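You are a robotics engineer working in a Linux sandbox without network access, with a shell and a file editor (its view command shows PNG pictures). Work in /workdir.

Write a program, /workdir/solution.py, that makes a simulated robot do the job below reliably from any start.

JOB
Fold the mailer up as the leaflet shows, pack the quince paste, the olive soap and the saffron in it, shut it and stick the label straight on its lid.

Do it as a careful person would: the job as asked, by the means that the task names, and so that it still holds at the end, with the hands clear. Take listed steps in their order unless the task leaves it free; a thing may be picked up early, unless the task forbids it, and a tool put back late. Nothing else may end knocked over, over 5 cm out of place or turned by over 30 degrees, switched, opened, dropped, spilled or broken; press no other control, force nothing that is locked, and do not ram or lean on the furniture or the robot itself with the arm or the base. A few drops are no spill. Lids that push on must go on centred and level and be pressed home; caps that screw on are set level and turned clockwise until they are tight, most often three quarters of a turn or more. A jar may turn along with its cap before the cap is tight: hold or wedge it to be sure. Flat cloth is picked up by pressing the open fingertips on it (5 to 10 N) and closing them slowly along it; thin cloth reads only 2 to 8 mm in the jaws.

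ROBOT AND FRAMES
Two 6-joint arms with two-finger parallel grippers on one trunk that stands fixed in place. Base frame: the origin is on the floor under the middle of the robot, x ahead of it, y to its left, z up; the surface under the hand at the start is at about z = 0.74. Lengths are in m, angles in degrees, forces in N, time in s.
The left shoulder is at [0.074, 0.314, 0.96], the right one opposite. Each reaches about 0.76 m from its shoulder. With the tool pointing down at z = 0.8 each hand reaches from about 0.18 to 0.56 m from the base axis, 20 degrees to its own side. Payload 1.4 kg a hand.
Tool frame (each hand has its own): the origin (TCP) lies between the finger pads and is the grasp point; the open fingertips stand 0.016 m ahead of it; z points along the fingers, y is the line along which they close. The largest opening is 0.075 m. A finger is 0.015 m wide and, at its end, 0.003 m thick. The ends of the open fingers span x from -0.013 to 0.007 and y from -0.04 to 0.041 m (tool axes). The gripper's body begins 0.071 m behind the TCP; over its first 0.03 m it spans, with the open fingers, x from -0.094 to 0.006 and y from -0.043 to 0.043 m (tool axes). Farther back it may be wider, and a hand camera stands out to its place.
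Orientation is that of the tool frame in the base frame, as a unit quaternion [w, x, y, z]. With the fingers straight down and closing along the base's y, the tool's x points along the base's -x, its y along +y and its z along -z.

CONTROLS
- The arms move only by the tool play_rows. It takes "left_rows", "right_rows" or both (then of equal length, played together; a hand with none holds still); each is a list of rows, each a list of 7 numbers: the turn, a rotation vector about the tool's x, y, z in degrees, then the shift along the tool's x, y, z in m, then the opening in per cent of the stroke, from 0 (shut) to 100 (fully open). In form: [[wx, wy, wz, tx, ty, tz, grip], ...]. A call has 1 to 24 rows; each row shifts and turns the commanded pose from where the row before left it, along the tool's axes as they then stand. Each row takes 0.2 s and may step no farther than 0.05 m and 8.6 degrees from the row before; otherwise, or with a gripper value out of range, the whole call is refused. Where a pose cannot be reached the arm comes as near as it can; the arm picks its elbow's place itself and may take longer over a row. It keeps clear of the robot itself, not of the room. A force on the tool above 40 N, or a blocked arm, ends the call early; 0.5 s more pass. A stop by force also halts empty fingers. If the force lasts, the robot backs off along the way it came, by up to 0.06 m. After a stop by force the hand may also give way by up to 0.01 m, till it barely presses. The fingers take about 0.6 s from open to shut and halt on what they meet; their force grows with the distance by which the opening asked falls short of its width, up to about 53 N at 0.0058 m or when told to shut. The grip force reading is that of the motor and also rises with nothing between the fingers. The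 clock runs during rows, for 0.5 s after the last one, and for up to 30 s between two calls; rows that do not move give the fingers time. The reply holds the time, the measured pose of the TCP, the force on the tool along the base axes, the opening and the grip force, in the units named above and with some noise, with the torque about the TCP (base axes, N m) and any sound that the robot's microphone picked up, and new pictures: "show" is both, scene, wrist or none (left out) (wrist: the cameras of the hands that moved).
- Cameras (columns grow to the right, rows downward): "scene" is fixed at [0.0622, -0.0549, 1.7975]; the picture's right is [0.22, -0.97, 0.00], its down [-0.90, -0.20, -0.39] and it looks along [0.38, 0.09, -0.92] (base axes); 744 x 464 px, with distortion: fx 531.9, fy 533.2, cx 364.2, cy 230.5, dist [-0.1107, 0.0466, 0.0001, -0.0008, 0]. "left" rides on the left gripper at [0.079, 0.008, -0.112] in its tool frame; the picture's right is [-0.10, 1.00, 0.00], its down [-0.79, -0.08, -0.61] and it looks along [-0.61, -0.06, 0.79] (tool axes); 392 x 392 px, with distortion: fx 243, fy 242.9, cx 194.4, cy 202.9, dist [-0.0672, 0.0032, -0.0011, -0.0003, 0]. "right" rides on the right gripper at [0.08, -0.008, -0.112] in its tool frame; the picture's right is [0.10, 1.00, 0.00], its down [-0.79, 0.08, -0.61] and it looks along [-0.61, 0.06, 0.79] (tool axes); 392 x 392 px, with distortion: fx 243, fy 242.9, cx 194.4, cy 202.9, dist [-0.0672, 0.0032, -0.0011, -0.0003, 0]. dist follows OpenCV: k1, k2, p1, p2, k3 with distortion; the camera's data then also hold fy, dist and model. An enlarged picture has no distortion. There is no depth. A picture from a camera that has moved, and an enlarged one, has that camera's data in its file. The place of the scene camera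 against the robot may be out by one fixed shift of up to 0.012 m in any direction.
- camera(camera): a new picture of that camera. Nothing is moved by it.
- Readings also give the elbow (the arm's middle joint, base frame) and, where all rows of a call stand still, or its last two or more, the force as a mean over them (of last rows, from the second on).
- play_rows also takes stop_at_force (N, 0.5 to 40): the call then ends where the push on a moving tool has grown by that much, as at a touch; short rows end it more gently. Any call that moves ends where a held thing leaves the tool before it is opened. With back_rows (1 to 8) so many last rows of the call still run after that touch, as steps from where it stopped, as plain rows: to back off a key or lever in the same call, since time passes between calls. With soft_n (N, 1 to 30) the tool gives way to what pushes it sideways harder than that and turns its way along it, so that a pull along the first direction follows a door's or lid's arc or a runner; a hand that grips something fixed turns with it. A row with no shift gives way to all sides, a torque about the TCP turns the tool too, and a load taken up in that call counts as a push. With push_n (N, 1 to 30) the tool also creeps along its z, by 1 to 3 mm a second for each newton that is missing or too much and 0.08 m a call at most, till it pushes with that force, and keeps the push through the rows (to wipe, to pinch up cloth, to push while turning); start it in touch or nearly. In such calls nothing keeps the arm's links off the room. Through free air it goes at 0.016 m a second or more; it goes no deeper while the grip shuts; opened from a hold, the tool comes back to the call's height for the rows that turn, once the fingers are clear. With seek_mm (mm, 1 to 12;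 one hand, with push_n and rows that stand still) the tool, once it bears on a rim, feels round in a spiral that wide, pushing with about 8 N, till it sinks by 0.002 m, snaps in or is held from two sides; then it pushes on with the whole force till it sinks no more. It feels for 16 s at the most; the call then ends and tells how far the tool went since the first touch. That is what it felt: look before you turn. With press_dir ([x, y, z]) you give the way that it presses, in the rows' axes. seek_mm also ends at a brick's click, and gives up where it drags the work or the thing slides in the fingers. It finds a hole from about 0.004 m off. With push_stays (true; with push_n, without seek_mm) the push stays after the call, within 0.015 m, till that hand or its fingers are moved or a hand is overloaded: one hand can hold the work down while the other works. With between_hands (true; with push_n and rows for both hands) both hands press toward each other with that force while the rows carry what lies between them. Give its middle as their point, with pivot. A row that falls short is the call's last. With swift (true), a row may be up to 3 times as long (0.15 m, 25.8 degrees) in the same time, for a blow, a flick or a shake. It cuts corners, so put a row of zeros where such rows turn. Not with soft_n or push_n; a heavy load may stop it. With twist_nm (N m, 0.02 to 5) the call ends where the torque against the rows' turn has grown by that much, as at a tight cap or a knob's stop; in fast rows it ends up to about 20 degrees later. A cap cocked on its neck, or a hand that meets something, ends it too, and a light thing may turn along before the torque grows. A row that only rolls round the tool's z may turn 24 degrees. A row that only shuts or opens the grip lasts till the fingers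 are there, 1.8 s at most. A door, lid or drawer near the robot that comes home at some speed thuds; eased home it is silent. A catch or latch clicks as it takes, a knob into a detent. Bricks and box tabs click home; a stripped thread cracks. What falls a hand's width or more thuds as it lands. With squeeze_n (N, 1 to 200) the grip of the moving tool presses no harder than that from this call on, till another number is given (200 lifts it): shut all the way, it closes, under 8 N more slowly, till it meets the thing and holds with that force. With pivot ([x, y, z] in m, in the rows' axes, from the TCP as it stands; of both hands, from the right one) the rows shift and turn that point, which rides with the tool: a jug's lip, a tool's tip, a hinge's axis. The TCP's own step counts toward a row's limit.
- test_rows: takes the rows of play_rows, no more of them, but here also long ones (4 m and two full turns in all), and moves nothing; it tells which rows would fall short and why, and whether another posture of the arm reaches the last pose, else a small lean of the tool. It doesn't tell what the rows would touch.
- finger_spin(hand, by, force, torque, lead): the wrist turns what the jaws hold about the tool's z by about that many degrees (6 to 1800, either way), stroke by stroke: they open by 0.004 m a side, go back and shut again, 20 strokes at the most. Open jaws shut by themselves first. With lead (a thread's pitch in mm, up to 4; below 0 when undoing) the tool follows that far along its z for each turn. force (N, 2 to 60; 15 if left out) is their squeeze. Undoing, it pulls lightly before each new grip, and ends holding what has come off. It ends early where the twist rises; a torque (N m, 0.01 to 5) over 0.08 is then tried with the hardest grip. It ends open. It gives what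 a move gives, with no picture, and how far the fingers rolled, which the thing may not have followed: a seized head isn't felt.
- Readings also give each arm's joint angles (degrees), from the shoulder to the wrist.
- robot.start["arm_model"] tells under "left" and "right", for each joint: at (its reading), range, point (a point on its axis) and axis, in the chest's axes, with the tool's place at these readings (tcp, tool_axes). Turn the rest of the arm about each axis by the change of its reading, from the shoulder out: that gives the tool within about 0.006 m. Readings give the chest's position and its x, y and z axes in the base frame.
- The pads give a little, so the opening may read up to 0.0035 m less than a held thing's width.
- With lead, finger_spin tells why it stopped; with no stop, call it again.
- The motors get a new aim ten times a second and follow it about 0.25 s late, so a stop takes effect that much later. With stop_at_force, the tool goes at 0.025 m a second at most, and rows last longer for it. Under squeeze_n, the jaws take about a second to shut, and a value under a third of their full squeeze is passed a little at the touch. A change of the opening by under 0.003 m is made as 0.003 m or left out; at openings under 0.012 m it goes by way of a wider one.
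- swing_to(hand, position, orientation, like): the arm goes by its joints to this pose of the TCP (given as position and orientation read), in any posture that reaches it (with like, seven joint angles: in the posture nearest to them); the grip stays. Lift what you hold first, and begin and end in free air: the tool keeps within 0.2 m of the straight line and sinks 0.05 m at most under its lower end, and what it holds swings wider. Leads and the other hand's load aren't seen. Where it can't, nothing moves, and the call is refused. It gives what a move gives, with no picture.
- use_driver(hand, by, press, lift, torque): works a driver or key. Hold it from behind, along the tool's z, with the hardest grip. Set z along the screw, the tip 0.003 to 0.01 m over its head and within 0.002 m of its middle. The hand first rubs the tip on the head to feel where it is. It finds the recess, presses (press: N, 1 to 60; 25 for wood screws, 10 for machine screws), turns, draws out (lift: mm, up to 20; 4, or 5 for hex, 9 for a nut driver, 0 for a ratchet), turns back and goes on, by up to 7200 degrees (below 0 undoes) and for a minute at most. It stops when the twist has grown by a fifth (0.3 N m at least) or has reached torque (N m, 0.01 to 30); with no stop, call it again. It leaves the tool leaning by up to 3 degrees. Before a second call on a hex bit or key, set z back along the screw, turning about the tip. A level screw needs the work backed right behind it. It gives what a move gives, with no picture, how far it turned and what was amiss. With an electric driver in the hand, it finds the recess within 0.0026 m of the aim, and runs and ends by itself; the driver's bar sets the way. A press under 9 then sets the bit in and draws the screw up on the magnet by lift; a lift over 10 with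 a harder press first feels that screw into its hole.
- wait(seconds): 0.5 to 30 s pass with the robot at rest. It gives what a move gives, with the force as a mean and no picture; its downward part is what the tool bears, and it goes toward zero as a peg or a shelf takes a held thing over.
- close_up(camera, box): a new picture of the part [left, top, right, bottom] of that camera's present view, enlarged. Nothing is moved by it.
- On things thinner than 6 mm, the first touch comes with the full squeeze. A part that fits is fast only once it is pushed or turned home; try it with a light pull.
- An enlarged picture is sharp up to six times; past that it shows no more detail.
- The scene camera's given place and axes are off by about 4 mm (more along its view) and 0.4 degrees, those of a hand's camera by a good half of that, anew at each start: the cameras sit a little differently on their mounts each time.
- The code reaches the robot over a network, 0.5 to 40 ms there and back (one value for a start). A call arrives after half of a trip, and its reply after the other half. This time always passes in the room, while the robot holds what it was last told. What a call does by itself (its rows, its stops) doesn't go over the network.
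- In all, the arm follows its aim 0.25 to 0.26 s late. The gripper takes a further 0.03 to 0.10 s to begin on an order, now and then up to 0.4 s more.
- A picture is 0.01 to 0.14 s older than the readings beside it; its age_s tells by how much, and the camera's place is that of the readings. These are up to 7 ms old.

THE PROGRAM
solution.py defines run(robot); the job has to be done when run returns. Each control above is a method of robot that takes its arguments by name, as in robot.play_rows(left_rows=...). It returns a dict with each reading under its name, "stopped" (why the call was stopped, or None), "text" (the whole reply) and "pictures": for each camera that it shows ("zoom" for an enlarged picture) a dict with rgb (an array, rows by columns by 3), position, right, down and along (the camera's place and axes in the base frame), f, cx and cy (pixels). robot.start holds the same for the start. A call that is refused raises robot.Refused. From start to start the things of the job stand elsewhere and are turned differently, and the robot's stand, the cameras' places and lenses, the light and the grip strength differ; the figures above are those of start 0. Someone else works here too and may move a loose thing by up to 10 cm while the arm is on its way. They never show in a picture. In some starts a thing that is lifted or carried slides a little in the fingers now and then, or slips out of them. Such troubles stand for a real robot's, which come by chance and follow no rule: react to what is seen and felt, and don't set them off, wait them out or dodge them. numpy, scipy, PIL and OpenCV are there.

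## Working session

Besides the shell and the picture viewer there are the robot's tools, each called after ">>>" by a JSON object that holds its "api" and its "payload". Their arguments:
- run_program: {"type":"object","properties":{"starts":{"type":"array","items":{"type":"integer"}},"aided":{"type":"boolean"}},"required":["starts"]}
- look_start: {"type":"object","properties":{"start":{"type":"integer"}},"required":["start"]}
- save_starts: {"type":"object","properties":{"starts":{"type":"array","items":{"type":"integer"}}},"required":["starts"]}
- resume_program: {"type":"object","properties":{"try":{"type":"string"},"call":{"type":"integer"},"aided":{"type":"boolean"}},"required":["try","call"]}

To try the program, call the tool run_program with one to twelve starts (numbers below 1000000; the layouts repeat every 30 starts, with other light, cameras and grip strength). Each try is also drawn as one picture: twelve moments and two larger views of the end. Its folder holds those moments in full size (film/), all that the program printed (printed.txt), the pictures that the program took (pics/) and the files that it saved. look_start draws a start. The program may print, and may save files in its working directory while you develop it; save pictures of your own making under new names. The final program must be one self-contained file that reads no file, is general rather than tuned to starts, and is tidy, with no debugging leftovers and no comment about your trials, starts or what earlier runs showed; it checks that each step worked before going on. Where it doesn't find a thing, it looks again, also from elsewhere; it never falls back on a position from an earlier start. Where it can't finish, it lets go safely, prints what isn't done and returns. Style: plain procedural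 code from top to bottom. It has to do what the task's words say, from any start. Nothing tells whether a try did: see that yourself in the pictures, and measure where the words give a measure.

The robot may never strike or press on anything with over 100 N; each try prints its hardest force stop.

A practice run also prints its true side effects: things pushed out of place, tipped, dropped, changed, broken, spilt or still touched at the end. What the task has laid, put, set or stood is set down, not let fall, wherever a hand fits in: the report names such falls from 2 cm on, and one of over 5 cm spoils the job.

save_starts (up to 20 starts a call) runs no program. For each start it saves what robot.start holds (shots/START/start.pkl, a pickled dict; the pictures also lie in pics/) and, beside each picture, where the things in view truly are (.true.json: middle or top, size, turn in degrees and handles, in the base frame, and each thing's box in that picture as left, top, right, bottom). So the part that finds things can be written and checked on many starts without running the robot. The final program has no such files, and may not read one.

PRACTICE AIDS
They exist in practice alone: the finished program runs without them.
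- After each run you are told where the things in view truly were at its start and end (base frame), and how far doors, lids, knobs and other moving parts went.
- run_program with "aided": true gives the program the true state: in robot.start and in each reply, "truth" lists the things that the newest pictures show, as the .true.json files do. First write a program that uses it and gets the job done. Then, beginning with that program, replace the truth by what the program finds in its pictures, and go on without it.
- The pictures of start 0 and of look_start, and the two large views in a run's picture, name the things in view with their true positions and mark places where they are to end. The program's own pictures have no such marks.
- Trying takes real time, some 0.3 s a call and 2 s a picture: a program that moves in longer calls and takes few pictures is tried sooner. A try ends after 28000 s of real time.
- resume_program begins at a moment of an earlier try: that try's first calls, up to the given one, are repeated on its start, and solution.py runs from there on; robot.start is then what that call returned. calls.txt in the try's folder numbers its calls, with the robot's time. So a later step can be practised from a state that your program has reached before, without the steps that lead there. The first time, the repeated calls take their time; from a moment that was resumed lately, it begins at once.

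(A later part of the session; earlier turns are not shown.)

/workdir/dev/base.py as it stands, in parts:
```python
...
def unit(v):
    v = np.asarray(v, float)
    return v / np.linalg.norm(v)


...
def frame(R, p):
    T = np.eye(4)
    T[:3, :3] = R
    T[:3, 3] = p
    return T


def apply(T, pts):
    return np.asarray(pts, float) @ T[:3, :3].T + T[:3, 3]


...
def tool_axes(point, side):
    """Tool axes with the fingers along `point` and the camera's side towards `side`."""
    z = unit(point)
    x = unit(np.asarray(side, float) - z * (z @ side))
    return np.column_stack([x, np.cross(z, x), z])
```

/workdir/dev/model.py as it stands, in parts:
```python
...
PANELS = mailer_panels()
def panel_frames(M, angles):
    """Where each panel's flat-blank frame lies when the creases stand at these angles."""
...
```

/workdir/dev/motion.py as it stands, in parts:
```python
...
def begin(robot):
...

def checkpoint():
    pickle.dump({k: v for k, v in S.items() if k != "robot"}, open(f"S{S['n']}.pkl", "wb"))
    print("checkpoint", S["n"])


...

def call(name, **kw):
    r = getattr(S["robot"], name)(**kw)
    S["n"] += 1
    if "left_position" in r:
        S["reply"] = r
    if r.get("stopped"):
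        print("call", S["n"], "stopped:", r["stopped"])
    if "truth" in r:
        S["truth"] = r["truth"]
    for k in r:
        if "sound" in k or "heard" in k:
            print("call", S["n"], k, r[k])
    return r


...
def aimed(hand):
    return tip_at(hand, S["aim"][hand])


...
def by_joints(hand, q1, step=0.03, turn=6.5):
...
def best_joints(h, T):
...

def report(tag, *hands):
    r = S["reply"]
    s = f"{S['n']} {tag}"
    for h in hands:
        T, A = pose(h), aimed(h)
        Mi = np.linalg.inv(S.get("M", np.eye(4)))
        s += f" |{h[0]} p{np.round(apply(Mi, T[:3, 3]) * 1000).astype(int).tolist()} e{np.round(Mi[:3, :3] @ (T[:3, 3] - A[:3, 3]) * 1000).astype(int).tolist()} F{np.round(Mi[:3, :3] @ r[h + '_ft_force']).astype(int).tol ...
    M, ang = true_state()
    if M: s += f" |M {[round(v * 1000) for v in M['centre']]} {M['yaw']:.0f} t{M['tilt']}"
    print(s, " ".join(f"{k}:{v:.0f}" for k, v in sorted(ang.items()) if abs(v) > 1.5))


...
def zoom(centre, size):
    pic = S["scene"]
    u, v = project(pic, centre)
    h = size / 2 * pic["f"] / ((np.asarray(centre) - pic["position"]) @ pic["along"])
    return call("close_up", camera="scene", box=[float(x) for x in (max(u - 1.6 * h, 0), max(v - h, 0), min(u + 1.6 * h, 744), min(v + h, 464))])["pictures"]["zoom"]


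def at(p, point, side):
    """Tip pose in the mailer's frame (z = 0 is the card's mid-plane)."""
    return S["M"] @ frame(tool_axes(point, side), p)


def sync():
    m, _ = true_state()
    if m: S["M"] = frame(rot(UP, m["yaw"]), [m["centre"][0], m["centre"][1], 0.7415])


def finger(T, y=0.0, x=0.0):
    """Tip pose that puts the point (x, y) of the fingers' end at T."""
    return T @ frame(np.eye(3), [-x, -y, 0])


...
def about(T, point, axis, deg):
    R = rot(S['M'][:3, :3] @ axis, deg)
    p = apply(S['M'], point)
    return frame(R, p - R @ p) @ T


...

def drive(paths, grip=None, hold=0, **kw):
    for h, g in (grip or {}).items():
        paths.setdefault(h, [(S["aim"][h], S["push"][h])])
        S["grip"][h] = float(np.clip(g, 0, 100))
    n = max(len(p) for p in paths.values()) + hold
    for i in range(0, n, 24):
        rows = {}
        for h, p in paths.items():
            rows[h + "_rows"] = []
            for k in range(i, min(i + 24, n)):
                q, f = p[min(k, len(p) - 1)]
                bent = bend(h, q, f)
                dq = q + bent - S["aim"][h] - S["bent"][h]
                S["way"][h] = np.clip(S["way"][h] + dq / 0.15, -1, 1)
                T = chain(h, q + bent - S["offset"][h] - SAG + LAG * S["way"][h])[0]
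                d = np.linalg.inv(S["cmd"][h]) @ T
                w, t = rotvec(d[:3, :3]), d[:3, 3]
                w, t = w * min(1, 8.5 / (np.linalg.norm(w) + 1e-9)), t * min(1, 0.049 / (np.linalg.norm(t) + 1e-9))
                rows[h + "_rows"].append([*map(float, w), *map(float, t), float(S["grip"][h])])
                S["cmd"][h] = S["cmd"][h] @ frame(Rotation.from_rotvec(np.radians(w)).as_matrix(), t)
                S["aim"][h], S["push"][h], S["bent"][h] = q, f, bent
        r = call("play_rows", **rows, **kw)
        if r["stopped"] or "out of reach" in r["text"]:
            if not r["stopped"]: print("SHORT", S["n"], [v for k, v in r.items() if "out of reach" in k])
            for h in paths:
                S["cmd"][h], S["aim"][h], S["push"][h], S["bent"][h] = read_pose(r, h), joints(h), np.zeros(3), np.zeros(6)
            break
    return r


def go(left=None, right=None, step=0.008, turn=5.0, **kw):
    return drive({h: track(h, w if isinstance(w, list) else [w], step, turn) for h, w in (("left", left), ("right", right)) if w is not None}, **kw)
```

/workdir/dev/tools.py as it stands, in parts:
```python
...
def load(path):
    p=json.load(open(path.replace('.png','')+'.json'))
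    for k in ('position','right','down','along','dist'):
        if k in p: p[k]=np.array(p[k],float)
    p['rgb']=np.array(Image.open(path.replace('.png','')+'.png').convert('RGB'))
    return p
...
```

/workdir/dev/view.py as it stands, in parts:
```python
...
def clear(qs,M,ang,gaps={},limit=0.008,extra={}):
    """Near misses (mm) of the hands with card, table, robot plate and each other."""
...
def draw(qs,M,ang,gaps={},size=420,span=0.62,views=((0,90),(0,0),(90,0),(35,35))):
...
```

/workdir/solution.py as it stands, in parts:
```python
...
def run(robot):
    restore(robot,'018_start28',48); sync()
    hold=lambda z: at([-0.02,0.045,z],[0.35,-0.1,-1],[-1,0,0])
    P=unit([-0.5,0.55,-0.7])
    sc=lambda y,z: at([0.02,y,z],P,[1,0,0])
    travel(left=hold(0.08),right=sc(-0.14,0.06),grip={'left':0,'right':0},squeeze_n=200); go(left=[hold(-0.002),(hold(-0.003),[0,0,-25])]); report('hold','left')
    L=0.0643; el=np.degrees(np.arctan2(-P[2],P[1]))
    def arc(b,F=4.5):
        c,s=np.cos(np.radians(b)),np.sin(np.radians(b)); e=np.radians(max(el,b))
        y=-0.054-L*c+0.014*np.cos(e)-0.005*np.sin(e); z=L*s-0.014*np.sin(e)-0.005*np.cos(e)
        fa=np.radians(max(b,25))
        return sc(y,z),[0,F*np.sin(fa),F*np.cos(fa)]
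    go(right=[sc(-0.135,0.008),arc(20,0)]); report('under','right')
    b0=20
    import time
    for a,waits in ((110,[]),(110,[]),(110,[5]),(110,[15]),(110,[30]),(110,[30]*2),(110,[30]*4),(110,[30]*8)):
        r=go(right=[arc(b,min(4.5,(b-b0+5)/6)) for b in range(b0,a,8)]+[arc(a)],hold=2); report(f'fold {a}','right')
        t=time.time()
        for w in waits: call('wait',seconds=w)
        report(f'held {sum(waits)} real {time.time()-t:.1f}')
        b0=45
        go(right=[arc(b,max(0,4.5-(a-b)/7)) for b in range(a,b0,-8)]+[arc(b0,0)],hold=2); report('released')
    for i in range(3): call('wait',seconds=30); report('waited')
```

View /tmp/z.png

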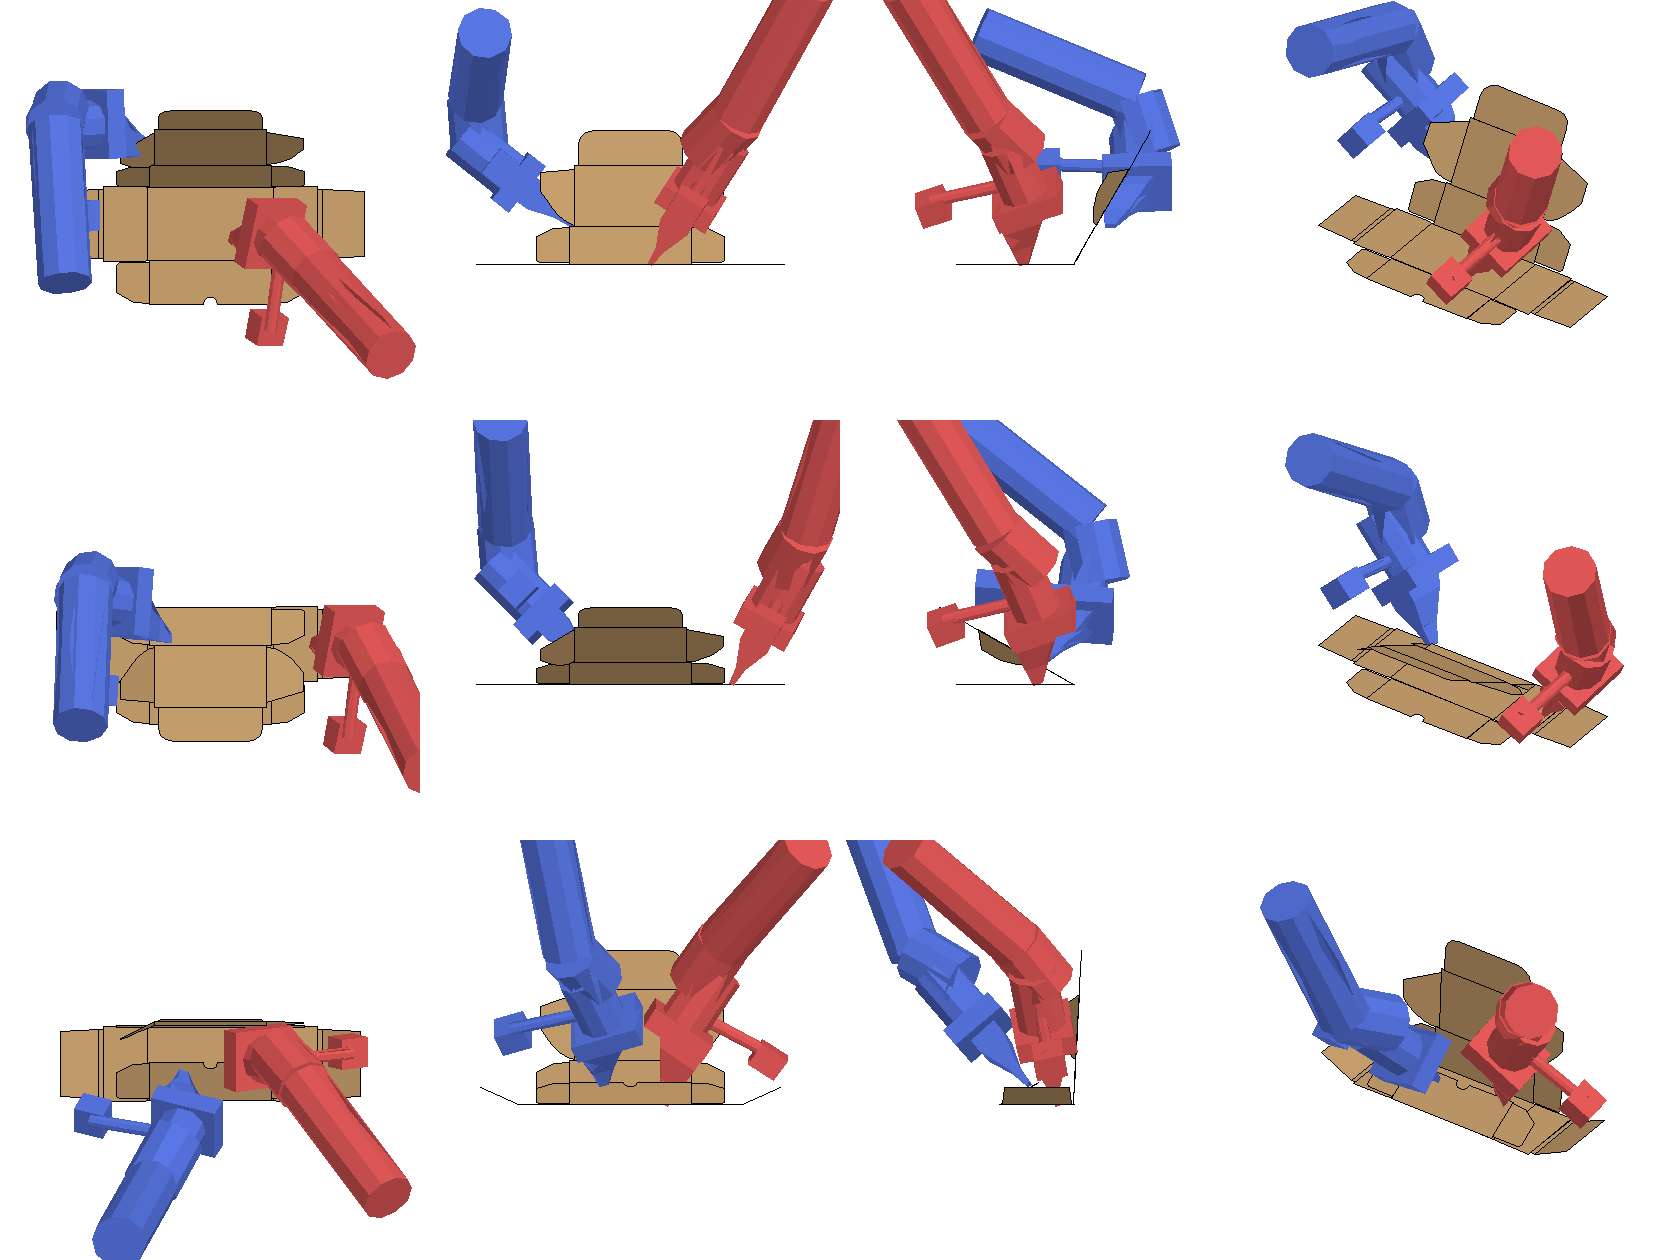

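```bash
cd /workdir && python3 - <<'EOF'
s=open('dev/motion.py').read()
s=s.replace("""    if m: S["M"] = frame(rot(UP, m["yaw"]), [m["centre"][0], m["centre"][1], 0.7415])""","""    if m: S["M"] = frame(rot(UP, m["yaw"]), [m["centre"][0], m["centre"][1], 0.7365])
    S.setdefault("ang", {}).update(_)""")
s=s.replace("""def drive(paths, grip=None, hold=0, **kw):
    for h, g in (grip or {}).items():
        paths.setdefault(h, [(S["aim"][h], S["push"][h])])
        S["grip"][h] = float(np.clip(g, 0, 100))
    n = max(len(p) for p in paths.values()) + hold
""","""def drive(paths, grip=None, hold=0, **kw):
    for h, g in (grip or {}).items():
        paths.setdefault(h, [(S["aim"][h], S["push"][h])])
        S["grip"][h] = float(np.clip(g, 0, 100))
    n = max(len(p) for p in paths.values()) + hold
    if S.get("dry"):
        return S["dry"](paths, n)
""")
s=s.replace("""def call(name, **kw):
""","""def call(name, **kw):
    if S.get("dry"):
        return {**S["reply"], "pictures": {"zoom": None, "left": None, "right": None}}
""")
s=s.replace("""def report(tag, *hands):
""","""def report(tag, *hands):
    if S.get("dry"):
        return print("--", tag)
""")
s=s.replace("""def checkpoint():
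""","""def checkpoint():
    if S.get("dry"):
        return
""")
s+='''

def fly(left=None, right=None, **kw):
    """Joint-space moves through the given tip poses."""
    paths = {}
    for h, way in (("left", left), ("right", right)):
        if way is None:
            continue
        keep, paths[h] = S["aim"][h], []
        for T in way if isinstance(way, list) else [way]:
            q, miss = best_joints(h, T)
            if miss > 1e-3: raise ValueError(("UNREACHABLE fly", h, miss, q.round()))
            paths[h] += [(p, np.zeros(3)) for p in by_joints(h, q, 0.04, 7.5)]
            S["aim"][h] = q
        S["aim"][h] = keep
    return drive(paths, **kw)


def shifted(T, d):
    return frame(np.eye(3), S["M"][:3, :3] @ d) @ T


def back_off(T, d):
    return T @ frame(np.eye(3), [0, 0, -d])
'''
open('dev/motion.py','w').write(s)
EOF
cat > dev/dry.py <<'EOF'
"""python3 dev/dry.py x y yaw [function ...]: runs steps of dev/ops.py without a robot and prints near misses."""
import sys; sys.path.insert(0,'/workdir/dev')
from view import *
import types, re
def setup(x,y,yaw,ang={}):
    st=pickle.load(open('/workdir/shots/28/start.pkl','rb'))
    begin(types.SimpleNamespace(start=st)); S['M']=frame(rot(UP,yaw),[x,y,0.7415]); S['ang']=dict(ang); S['rows']=0; S['pics']=[]
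    for h,s in (('left',1),('right',-1)): S['aim'][h]=best_joints(h,frame(tool_axes(-UP,[-1,0,0]),[0.28,0.36*s,0.97]))[0]
    def dry(paths,n):
        worst={}; S['rows']+=n+2.5; moving=S.get('moving',())
        for k in sorted(set(range(0,n,3))|{n-1}):
            for h,p in paths.items(): S['aim'][h],S['push'][h]=p[min(k,len(p)-1)]
            if moving and k<n-1: 
                ang=dict(S['ang'])
            else: ang={**S['ang'],**S.get('goal',{})}
            for w in clear(S['aim'],S['M'],ang,{h:S['grip'][h]*0.00075 for h in HANDS},limit=0.004).split():
                a,d=w.split(':')
                if moving and k<n-1 and a.split('/')[1] in moving: continue
                worst[a]=min(worst.get(a,99),int(d))
        lim=[f'{h[0]}:{np.array([q for q,_ in p])[:,j].min():.0f}..{np.array([q for q,_ in p])[:,j].max():.0f}(J{j})' for h,p in paths.items() for j in range(6) if any(q[j]<S['arm'][h]['range'][j][0]+(28 if j==2 else 8) or q[j]>S['arm'][h]['range'][j][1]-8 for q,_ in p)]
        if worst or lim: print(f'   [{n} rows]',' '.join(f'{a}:{d}' for a,d in worst.items()),*lim)
        return S['reply']
    S['dry']=dry
def snap():
    S['pics'].append(draw(S['aim'],S['M'],{**S['ang'],**S.get('goal',{})},{h:S['grip'][h]*0.00075 for h in HANDS}))
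    Image.fromarray(np.vstack(S['pics'])).save('/tmp/z.png')
EOF
cat > dev/ops.py <<'EOF'
from motion import *
I4=np.eye(4)
SIGN={'left':-1,'right':1}
OTHER={'left':'right','right':'left'}
def subtree(name):
    return [name]+[k for c,p in PANELS.items() if p[0]==name for k in subtree(c)]
def expect(name=None,**goal):
    """dry runs: which panels move in the next call"""
    S['ang'].update(S.get('goal',{})); S['goal']=goal; S['moving']=subtree(name) if name else ()
def on(panel,ang,pt): return apply(panel_frames(I4,{**S['ang'],**ang})[panel],pt)
def normal(panel,ang): return panel_frames(I4,{**S['ang'],**ang})[panel][:3,2]
def look_at(p=(0,0,0.03),size=0.3):
    if not S.get('dry'): zoom(apply(S['M'],p),size); sync()
def home(hand): return at([SIGN[hand]*0.26,-0.10,0.17],[-SIGN[hand]*0.3,0.1,-1],[0,-1,0])

def roll(hand,name,along,length,lean,side,angle=42):
    _,point,axis,_=PANELS[name]
    a=np.array([*axis,0.]); u=np.cross(UP,a); e=np.abs(a); p=np.array([*point,0.])+along*e
    P=lean*e-UP-0.04*u
    R=tool_axes(P,side); low=(0.006 if R[2,0]<0 else -0.008)
    T=lambda gap,z: finger(at(p+u*(gap/2+0.001)+z*UP,P,side),x=low)
    g0=min(length+0.008,0.075); g1=length-0.001
    fly(**{hand:T(g0,0.04)},grip={hand:g0/0.00075})
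    go(**{hand:[T(g0,0.004),T(g0,0.0),(T(g0,-0.001),[0,0,-18])]}); report(name+' down',hand)
    r=go(**{hand:[(T(g1,-0.001),[0,0,-18])]},grip={hand:0},squeeze_n=12); print('  gap',r[hand+'_opening'],r[hand+'_grasp_force'])
    if S.get('dry'): S['grip'][hand]=g1/0.00075
    far=-np.sign(R[:,1]@u)
    S['contact']={hand:[low,far*(g1/2+0.002),0]}
    expect(name,**{name:angle})
    r=go(**{hand:[(about(T(g1,-0.001),p-0.002*u,a,b),[0,0,-18]) for b in np.linspace(0,angle,7)[1:]]},turn=7.5,hold=4); report(name+' rolled',hand); print('  gap',r[hand+'_opening'],r[hand+'_grasp_force'])
    expect(name,**{name:20})
    go(**{hand:[about(T(g1,0.004),p,a,angle)]},grip={hand:100},squeeze_n=200); S['contact']={}
    fly(**{hand:about(T(g1,0.06),p,a,angle/2)}); expect(); look_at(p,0.2); report(name+' rest')

def press(hand,p,P,side,force=22):
    T=at([*p,0.0015],P,side); R=tool_axes(P,side)
    low=[0.006 if R[2,0]<0 else -0.008,-0.003*np.sign(R[2,1])]
    T=finger(T,x=low[0],y=low[1])
    fly(**{hand:back_off(shifted(T,[0,0,0.01]),0.07)},grip={hand:0})
    go(**{hand:[shifted(T,[0,0,0.01]),T,(shifted(T,[0,0,-0.002]),[0,0,-force])]},step=0.015); report('press',hand)
def unpress(hand,d=0.08):
    T=aimed(hand)
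    go(**{hand:[T,shifted(T,[0,0,0.012]),back_off(shifted(T,[0,0,0.012]),d)]},step=0.025)

def back_wall():
    press('right',(0.03,-0.02),[-0.5,0.35,-0.8],[0,-1,0])
    keys=np.array([(0,-0.122,0.175,-0.001,0),(8,-0.118,0.175,-0.008,1.5),(30,-0.11,0.16,-0.016,2),(60,-0.085,0.13,-0.016,2.5),(90,-0.07,0.112,-0.008,3),(160,-0.06,0.112,-0.008,3)])
    def arc(b,load=1):
        x,y,z,f=[np.interp(b,keys[:,0],keys[:,i]) for i in range(1,5)]
        p=on('back',{'back':b},(x,y,z)); p[2]=max(p[2],0.005)
        return at(p,[0.75,np.interp(b,[0,110],[0.2,-0.1]),-0.62],[0,-1,0]),load*f*normal('back',{'back':b})
    T=arc(0)[0]
    fly(left=shifted(T,[-0.04,0,0.04]),grip={'left':0}); go(left=[shifted(T,[-0.03,0,0.003]),T]); report('under wing','left')
    for lo,hi in ((4,30),(35,60),(65,95)):
        expect('back',back=hi); go(left=[arc(b) for b in np.linspace(lo,hi,7)]); report(f'back {hi}','left')
    expect(); unpress('right',0.05); press('right',(0.152,0.0),[-0.45,0.35,-0.8],[0,-1,0])
    for lo,hi in ((100,130),(135,145)):
        expect('back',back=hi); go(left=[arc(b) for b in np.linspace(lo,hi,5)]); report(f'back {hi}','left')
    look_at(); call('wait',seconds=3); report('held','left')
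    expect('back',back=85); go(left=[arc(b,max(0,(b-90)/55)) for b in range(135,69,-13)],step=0.015); report('released')
    expect(); T=aimed('left'); go(left=shifted(T,[-0.1,0,0.03]),step=0.03); unpress('right'); fly(left=home('left'),right=home('right')); look_at(); report('back rest')

def front_wall(top=147):
    press('left',(-0.06,0.03),[0.55,0.15,-0.8],[-1,0,0])
    P=unit([-0.5,0.55,-0.7]); el=np.degrees(np.arctan2(-P[2],P[1])); L=0.0643
    def arc(b,F):
        c,s=np.cos(np.radians(b)),np.sin(np.radians(b)); e=np.radians(max(el,b)); fa=np.radians(max(b,25))
        return at([0.04,-0.054-L*c+0.012*np.cos(e)-0.005*np.sin(e),max(0.007,L*s-0.012*np.sin(e)-0.005*np.cos(e))],P,[1,0,0]),[0,F*np.sin(fa),F*np.cos(fa)]
    b0=S['ang']['front']; T=arc(b0,0)[0]
    fly(right=shifted(T,[0,-0.03,0.04]),grip={'right':0}); go(right=[shifted(T,[0,-0.025,0]),T]); report('under front','right')
    for lo,hi in ((b0+5,60),(65,130),(135,top)):
        expect('front',front=hi); go(right=[arc(b,min(3.5,(b-b0+5)/6)) for b in np.arange(lo,hi,8)]+[arc(hi,3.5)]); report(f'front {hi}','right')
    call('wait',seconds=4); report('held','right')
    expect('front',front=85); go(right=[arc(b,max(0,(b-90)/15)) for b in range(135,59,-15)],step=0.015); expect()
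    go(right=shifted(aimed('right'),[0.02,-0.01,0.06]),step=0.03); unpress('left'); fly(left=home('left'),right=home('right')); look_at(); report('front rest')

def rolls():
    roll('left','wingL',0.18,0.0557,0.45,[0,-1,0])
    roll('left','innerL',0.0,0.0618,0.2,[0,-1,0]); fly(left=home('left'))
    roll('right','innerR',0.0,0.0618,0.2,[0,-1,0])
    roll('right','front',0.04,0.0643,-0.5,[1,0,0],38); fly(right=home('right'))
EOF
cat > /tmp/d1.py <<'EOF'
import sys; sys.path.insert(0,'/workdir/dev')
from dry import *
from ops import *
setup(*map(float,sys.argv[1:4]))
rolls(); back_wall(); front_wall()
print(S['rows']*0.2)
EOF
python3 /tmp/d1.py 0.433 0.012 -95
```

```text
Traceback (most recent call last):
  File "/tmp/d1.py", line 5, in <module>
    rolls(); back_wall(); front_wall()
    ~~~~~^^
  File "/workdir/dev/ops.py", line 78, in rolls
    roll('left','wingL',0.18,0.0557,0.45,[0,-1,0])
    ~~~~^^^^^^^^^^^^^^^^^^^^^^^^^^^^^^^^^^^^^^^^^^
  File "/workdir/dev/ops.py", line 23, in roll
    fly(**{hand:T(g0,0.04)},grip={hand:g0/0.00075})
    ~~~^^^^^^^^^^^^^^^^^^^^^^^^^^^^^^^^^^^^^^^^^^^^
  File "/workdir/dev/motion.py", line 308, in fly
    if miss > 1e-3: raise ValueError(("UNREACHABLE fly", h, miss, q.round()))
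                    ^^^^^^^^^^^^^^^^^^^^^^^^^^^^^^^^^^^^^^^^^^^^^^^^^^^^^^^^^
ValueError: ('UNREACHABLE fly', 'left', np.float64(0.0011711113586145051), array([19., 82., 14., 60., 93., 13.]))
```

```bash
cd /workdir && cat /tmp/c.py; echo ------; cat /tmp/d.py; echo -----; cat runs/005_start12/solution.py | head -60; ls runs/006_start28 runs/006_start28/pics | head -50
```

```text
import sys,pickle; sys.path.insert(0,'/workdir/dev')
from model import *; from tools import *
from scipy.optimize import least_squares
np.set_printoptions(precision=1,suppress=True,linewidth=200)
st=pickle.load(open('/workdir/shots/28/start.pkl','rb')); arm_setup(st)
log=pickle.load(open('/workdir/runs/007_start28/log.pkl','rb'))
P,N=flat_outline()
def feat(rgb):
    L=np.log(cv2.GaussianBlur(rgb.astype(np.float32),(0,0),0.7)+4)
    return L
def samp(im,uv): return cv2.remap(im,uv[...,0].astype(np.float32),uv[...,1].astype(np.float32),cv2.INTER_LINEAR,borderValue=0)
def fit(pic,M,ranges=(30,20,12,6,3,3)):
    L=feat(pic['rgb']); H,W=L.shape[:2]
    x=np.zeros(6); c=pic['position']+0.14*pic['along']
    def D(x):
        R=Rotation.from_rotvec(x[:3]).as_matrix(); return frame(R,c-R@c+x[3:])
    for rg in ranges:
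        T=D(x)@M
        uv=project(pic,apply(T,P)); tang=project(pic,apply(T,P+0.001*np.cross(UP,N)))-uv; n=np.stack([tang[:,1],-tang[:,0]],1); n/=np.linalg.norm(n,axis=1)[:,None]
        n*=np.sign(((project(pic,apply(T,P+0.001*N))-uv)*n).sum(1))[:,None]
        s=np.arange(-rg-2,rg+2.01,0.5); prof=samp(L,uv[:,None]+s[None,:,None]*n[:,None])
        sat=prof[...,0]-prof[...,2]; ok=(prof.mean(-1)>4.0)
        card=np.exp(-((sat-0.5)/0.15)**2)*ok
        sc=np.clip(card[:,:-6]-card[:,6:],0,1)*(sat[:,6:]>sat[:,:-6])*(prof[:,6:].mean(-1)>3.9)
        k=sc.argmax(1); good=(sc.max(1)>0.5)&(uv[:,0]>2)&(uv[:,0]<W-3)&(uv[:,1]>2)&(uv[:,1]<H-3)
        w=sc**4*(np.abs(np.arange(sc.shape[1])[None]-k[:,None])<5); off=(w*s[None,3:-3]).sum(1)/(w.sum(1)+1e-9)
        tgt=uv+off[:,None]*n
        def res(x): return np.r_[((project(pic,apply(D(x)@M,P[good]))-tgt[good])*n[good]).sum(1), x[:3]/0.05, x[3:]/0.01]
        x=least_squares(res,x,loss='cauchy',f_scale=max(rg/6,0.7),x_scale=0.01).x
    return D(x),good,np.median(np.abs(res(x)[:-6]))
M=frame(rot(UP,-95),[0.433,0.012,0.7415])
Dz,g,e=fit(log[0]['scene'],M); print('scene',apply(Dz,M[:3,3])*1000-M[:3,3]*1000,rotvec(Dz[:3,:3]),g.sum(),e)
ims=[];data=[]
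for l in log[1:]:
    if l['j']!=3: continue
    h=l['hand']; pic=l['reply']['pictures'][h]; T=read_pose(l['reply'],h)
    D,g,e=fit(pic,M); Tt=np.linalg.inv(D)@T; tip=[0,0,0.016]
    print(h[0],g.sum(),round(e,2),'dtip',(apply(Tt,tip)-apply(T,tip))*1000,'rot base',rotvec(Tt[:3,:3]@T[:3,:3].T),'tool',rotvec(T[:3,:3].T@Tt[:3,:3]),np.array(l['reply'][h+'_joint angles'])[JOINTS].round())
    data.append((h,T,Tt,np.array(l['reply'][h+'_joint angles'])[JOINTS],g.sum(),e))
    im=pic['rgb'].copy()
    for p,k in zip(project(pic,apply(D@M,P)),g): cv2.circle(im,tuple(np.clip(p,-999,999).astype(int)),1,(0,255,0) if k else (255,0,255),-1)
    ims.append(im)
pickle.dump(data,open('/tmp/cal.pkl','wb'))
sheet(ims[::4],4,scale=0.8)
------
import sys,pickle; sys.path.insert(0,'/workdir/dev')
from model import *; from tools import *
from scipy.optimize import least_squares
np.set_printoptions(precision=1,suppress=True,linewidth=200)
st=pickle.load(open('/workdir/shots/28/start.pkl','rb')); arm_setup(st)
data=pickle.load(open('/tmp/cal.pkl','rb'))
tip=[0,0,0.016]
def grav(h,q):
    T,P,A=chain(h,q); ms=[(0,0),(1.3,(P[1]+P[2])/2),(1.0,(P[2]+P[3])/2),(0.4,P[3]),(0.4,P[4]),(0.7,apply(T,[-0.03,0,-0.1]))]
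    return np.array([sum(np.cross(c-P[j],[0,0,-9.8*m])@A[j] for m,c in ms[max(j,1):]) for j in range(6)])
for mode in (0,1,2):
  for h in HANDS:
    D=[d for d in data if d[0]==h]; qs=[solve_joints(h,d[1],d[3])[0] for d in D]; G=[grav(h,q) for q in qs]
    def res(x):
        out=[]
        c=np.array([0.433,0.012,0.74]); R=rot(UP,x[12]); B=frame(R,c-R@c+[x[13]/1000,x[14]/1000,0])
        for d,q,g in zip(D,qs,G):
            dq=x[:6]+(x[15:21]*g if mode>0 else 0)+(x[21:27]*np.tanh(g/0.05) if mode>1 else 0)
            T=chain(h,q+dq)[0]@frame(Rotation.from_rotvec(np.radians(x[6:9])).as_matrix(),x[9:12]/1000); Tt=B@d[2]
            out.append(np.r_[(apply(T,tip)-apply(Tt,tip))*1000,rotvec(T[:3,:3]@Tt[:3,:3].T)*3])
        return np.r_[np.ravel(out),x[:6]/3,x[6:9]/0.3,x[9:12]/2,x[12]/0.3,x[13:15]/0.3,x[15:21]/1,x[21:27]/1]
    s=least_squares(res,np.zeros(27)); r=s.fun[:len(D)*6].reshape(-1,6)
    print(mode,h,'off',s.x[:6],'mount',s.x[6:12],'blank',s.x[12:15],'flex',s.x[15:21].round(2).tolist(),'play',s.x[21:27],'rms',r.std(0)/[1,1,1,3,3,3])
print(np.array(G).mean(0),np.array(G).std(0))
-----
import sys
sys.path.insert(0,'/workdir/dev')
from motion import *
def run(robot):
    begin(robot)
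    r=robot.test_rows(left_rows=[[0,0,0,-0.3,0,0,100]]); print(r['text'], [k for k in r])
    # left hand horizontal, pointing to -y, seen from the scene camera at several rolls
    P=np.array([0.36,0.05,1.0])
    for side in ([0,0,1],[-1,0,0],[0.0,0,-1]):
      for g in (100,0):
        T=frame(tool_axes([0.5,-0.8,0],side),P)
        try: swing('left',T)
        except Exception as e: print(e); continue
        report('swing','left')
        move(grip={'left':g},hold=3); report('grip','left')
        zoom('scene',P-T[:3,2]*0.05,0.17)
        look('left')
        pickle.dump(S['reply'],open(f"r{S['n']}.pkl",'wb'))
runs/006_start28:
calls.txt
film
film.png
log.pkl
pics
printed.txt
solution.py

runs/006_start28/pics:
000_left.json
000_left.png
000_right.json
000_right.png
000_scene.json
000_scene.png
004_zoom.json
004_zoom.png
010_left.json
010_left.png
015_left.json
015_left.png
020_left.json
020_left.png
025_left.json
025_left.png
030_left.json
030_left.png
035_left.json
035_left.png
040_left.json
040_left.png
045_left.json
045_left.png
050_left.json
050_left.png
055_left.json
055_left.png
060_left.json
060_left.png
065_left.json
065_left.png
070_left.json
070_left.png
075_left.json
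075_left.png
080_left.json
080_left.png
085_left.json
085_left.png
```

```bash
cd /workdir && python3 - <<'EOF'
import sys,pickle; sys.path.insert(0,'dev')
from base import *
np.set_printoptions(precision=2,suppress=True)
for s in range(30):
    st=pickle.load(open(f'shots/{s}/start.pkl','rb')); p=st['pictures']['scene']
    print(s,np.array(p['position']),np.array(p['along']),round(p['f']),p['rgb'].shape[:2],'L',np.array(st['left_position']),'R',np.array(st['right_position']),np.array(st['chest position']).round(3).tolist(), round(st['pictures']['left']['f']))
EOF
```

```text
0 [ 0.06 -0.05  1.8 ] [ 0.38  0.09 -0.92] 532 (464, 744) L [0.28 0.58 0.96] R [ 0.29 -0.42  0.98] [0.0, -0.0, 0.96] 243
1 [ 0.08 -0.2   1.8 ] [ 0.22  0.29 -0.93] 411 (464, 744) L [0.33 0.22 0.96] R [ 0.3  -0.4   0.96] [0.0, -0.0, 0.96] 243
2 [0.22 0.03 1.82] [ 0.14 -0.04 -0.99] 418 (464, 744) L [0.33 0.22 0.96] R [ 0.27 -0.05  0.99] [-0.0, -0.0, 0.96] 243
3 [ 0.06 -0.11  2.13] [ 0.32  0.15 -0.94] 564 (464, 744) L [0.33 0.22 0.96] R [ 0.27 -0.05  0.96] [0.0, 0.0, 0.96] 243
4 [0.29 0.01 1.81] [ 0.11  0.16 -0.98] 340 (464, 744) L [0.32 0.3  0.96] R [ 0.27 -0.04  0.98] [0.0, -0.0, 0.96] 243
5 [ 0.3  -0.07  1.83] [ 0.16  0.13 -0.98] 416 (464, 744) L [0.3  0.25 1.01] R [ 0.29 -0.42  0.95] [-0.0, -0.0, 0.96] 243
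6 [0.25 0.19 1.82] [ 0.11 -0.09 -0.99] 317 (464, 744) L [0.35 0.32 0.96] R [ 0.27 -0.03  0.96] [-0.0, -0.0, 0.96] 243
7 [0.17 0.01 1.78] [ 0.22  0.03 -0.97] 553 (464, 744) L [0.29 0.27 0.95] R [ 0.27 -0.05  0.96] [0.0, 0.0, 0.96] 243
8 [ 0.25 -0.11  1.8 ] [ 0.17  0.01 -0.98] 445 (464, 744) L [0.36 0.18 0.96] R [ 0.31 -0.13  0.96] [-0.0, 0.0, 0.96] 243
9 [ 0.14 -0.15  1.72] [ 0.19  0.25 -0.95] 383 (464, 744) L [0.37 0.24 0.96] R [ 0.33 -0.08  0.95] [-0.0, -0.0, 0.96] 243
10 [0.16 0.09 2.18] [ 0.26  0.08 -0.96] 564 (464, 744) L [0.29 0.26 0.99] R [ 0.27 -0.03  0.96] [-0.0, -0.0, 0.96] 243
11 [0.09 0.17 2.14] [ 0.29 -0.06 -0.95] 564 (464, 744) L [0.31 0.25 1.01] R [ 0.27 -0.06  0.99] [0.0, 0.0, 0.96] 243
12 [ 0.32 -0.07  1.78] [ 0.23  0.1  -0.97] 564 (464, 744) L [0.38 0.2  0.96] R [ 0.33 -0.08  0.96] [-0.0, -0.0, 0.96] 243
13 [ 0.21 -0.05  1.89] [ 0.09  0.01 -1.  ] 396 (464, 744) L [0.3  0.25 0.95] R [ 0.27 -0.03  0.96] [0.0, 0.0, 0.96] 243
14 [ 0.17 -0.38  2.05] [ 0.17  0.26 -0.95] 549 (464, 744) L [0.29 0.17 1.01] R [ 0.32 -0.11  0.96] [-0.0, 0.0, 0.96] 243
15 [0.16 0.71 1.52] [ 0.19 -0.6  -0.78] 480 (464, 744) L [0.34 0.21 0.96] R [ 0.25 -0.11  1.02] [-0.0, -0.0, 0.96] 243
16 [0.09 0.36 2.19] [ 0.16 -0.17 -0.97] 476 (464, 744) L [0.28 0.18 1.01] R [ 0.29 -0.41  0.95] [0.0, -0.0, 0.96] 243
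17 [ 0.28 -0.19  1.84] [ 0.15  0.27 -0.95] 404 (464, 744) L [0.34 0.2  0.96] R [ 0.28 -0.44  0.95] [0.0, -0.0, 0.96] 243
18 [ 0.23 -0.13  1.79] [ 0.23  0.11 -0.97] 466 (464, 744) L [0.32 0.23 1.  ] R [ 0.26 -0.06  0.96] [0.0, 0.0, 0.96] 243
19 [ 0.36 -0.04  1.81] [ 0.06  0.14 -0.99] 322 (464, 744) L [0.29 0.17 1.02] R [ 0.31 -0.12  0.99] [0.0, 0.0, 0.96] 243
20 [ 0.32 -0.1   1.81] [ 0.14  0.25 -0.96] 395 (464, 744) L [0.27 0.19 1.02] R [ 0.32 -0.09  0.96] [-0.0, -0.0, 0.96] 243
21 [ 0.3  -0.09  1.81] [ 0.22  0.13 -0.97] 490 (464, 744) L [0.29 0.17 0.99] R [ 0.33 -0.08  0.96] [0.0, 0.0, 0.96] 243
22 [0.31 0.28 1.81] [ 0.11 -0.16 -0.98] 343 (464, 744) L [0.3  0.29 1.02] R [ 0.3  -0.39  0.95] [0.0, 0.0, 0.96] 243
23 [0.21 0.35 1.77] [ 0.13 -0.24 -0.96] 314 (464, 744) L [0.3  0.26 1.02] R [ 0.27 -0.02  0.96] [-0.0, -0.0, 0.96] 243
24 [ 0.3  -0.1   1.82] [ 0.13  0.1  -0.99] 452 (464, 744) L [0.32 0.23 1.01] R [ 0.32 -0.09  0.96] [0.0, -0.0, 0.96] 243
25 [ 0.2  -0.24  1.75] [ 0.11  0.32 -0.94] 536 (464, 744) L [0.35 0.2  0.96] R [ 0.31 -0.12  0.96] [-0.0, -0.0, 0.96] 243
26 [ 0.37 -0.14  1.82] [ 0.12  0.1  -0.99] 406 (464, 744) L [0.32 0.1  0.98] R [ 0.26 -0.47  1.  ] [0.0, -0.0, 0.96] 243
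27 [ 0.14 -0.11  1.79] [ 0.15  0.23 -0.96] 384 (464, 744) L [0.35 0.41 0.96] R [ 0.31 -0.36  0.95] [0.0, -0.0, 0.96] 243
28 [ 0.24 -0.55  1.66] [ 0.21  0.49 -0.84] 396 (464, 744) L [0.31 0.12 0.96] R [ 0.26 -0.08  0.99] [0.0, 0.0, 0.96] 243
29 [0.27 0.03 1.75] [ 0.16 -0.01 -0.99] 378 (464, 744) L [0.38 0.29 0.96] R [ 0.27 -0.02  0.99] [-0.0, -0.0, 0.96] 243
```

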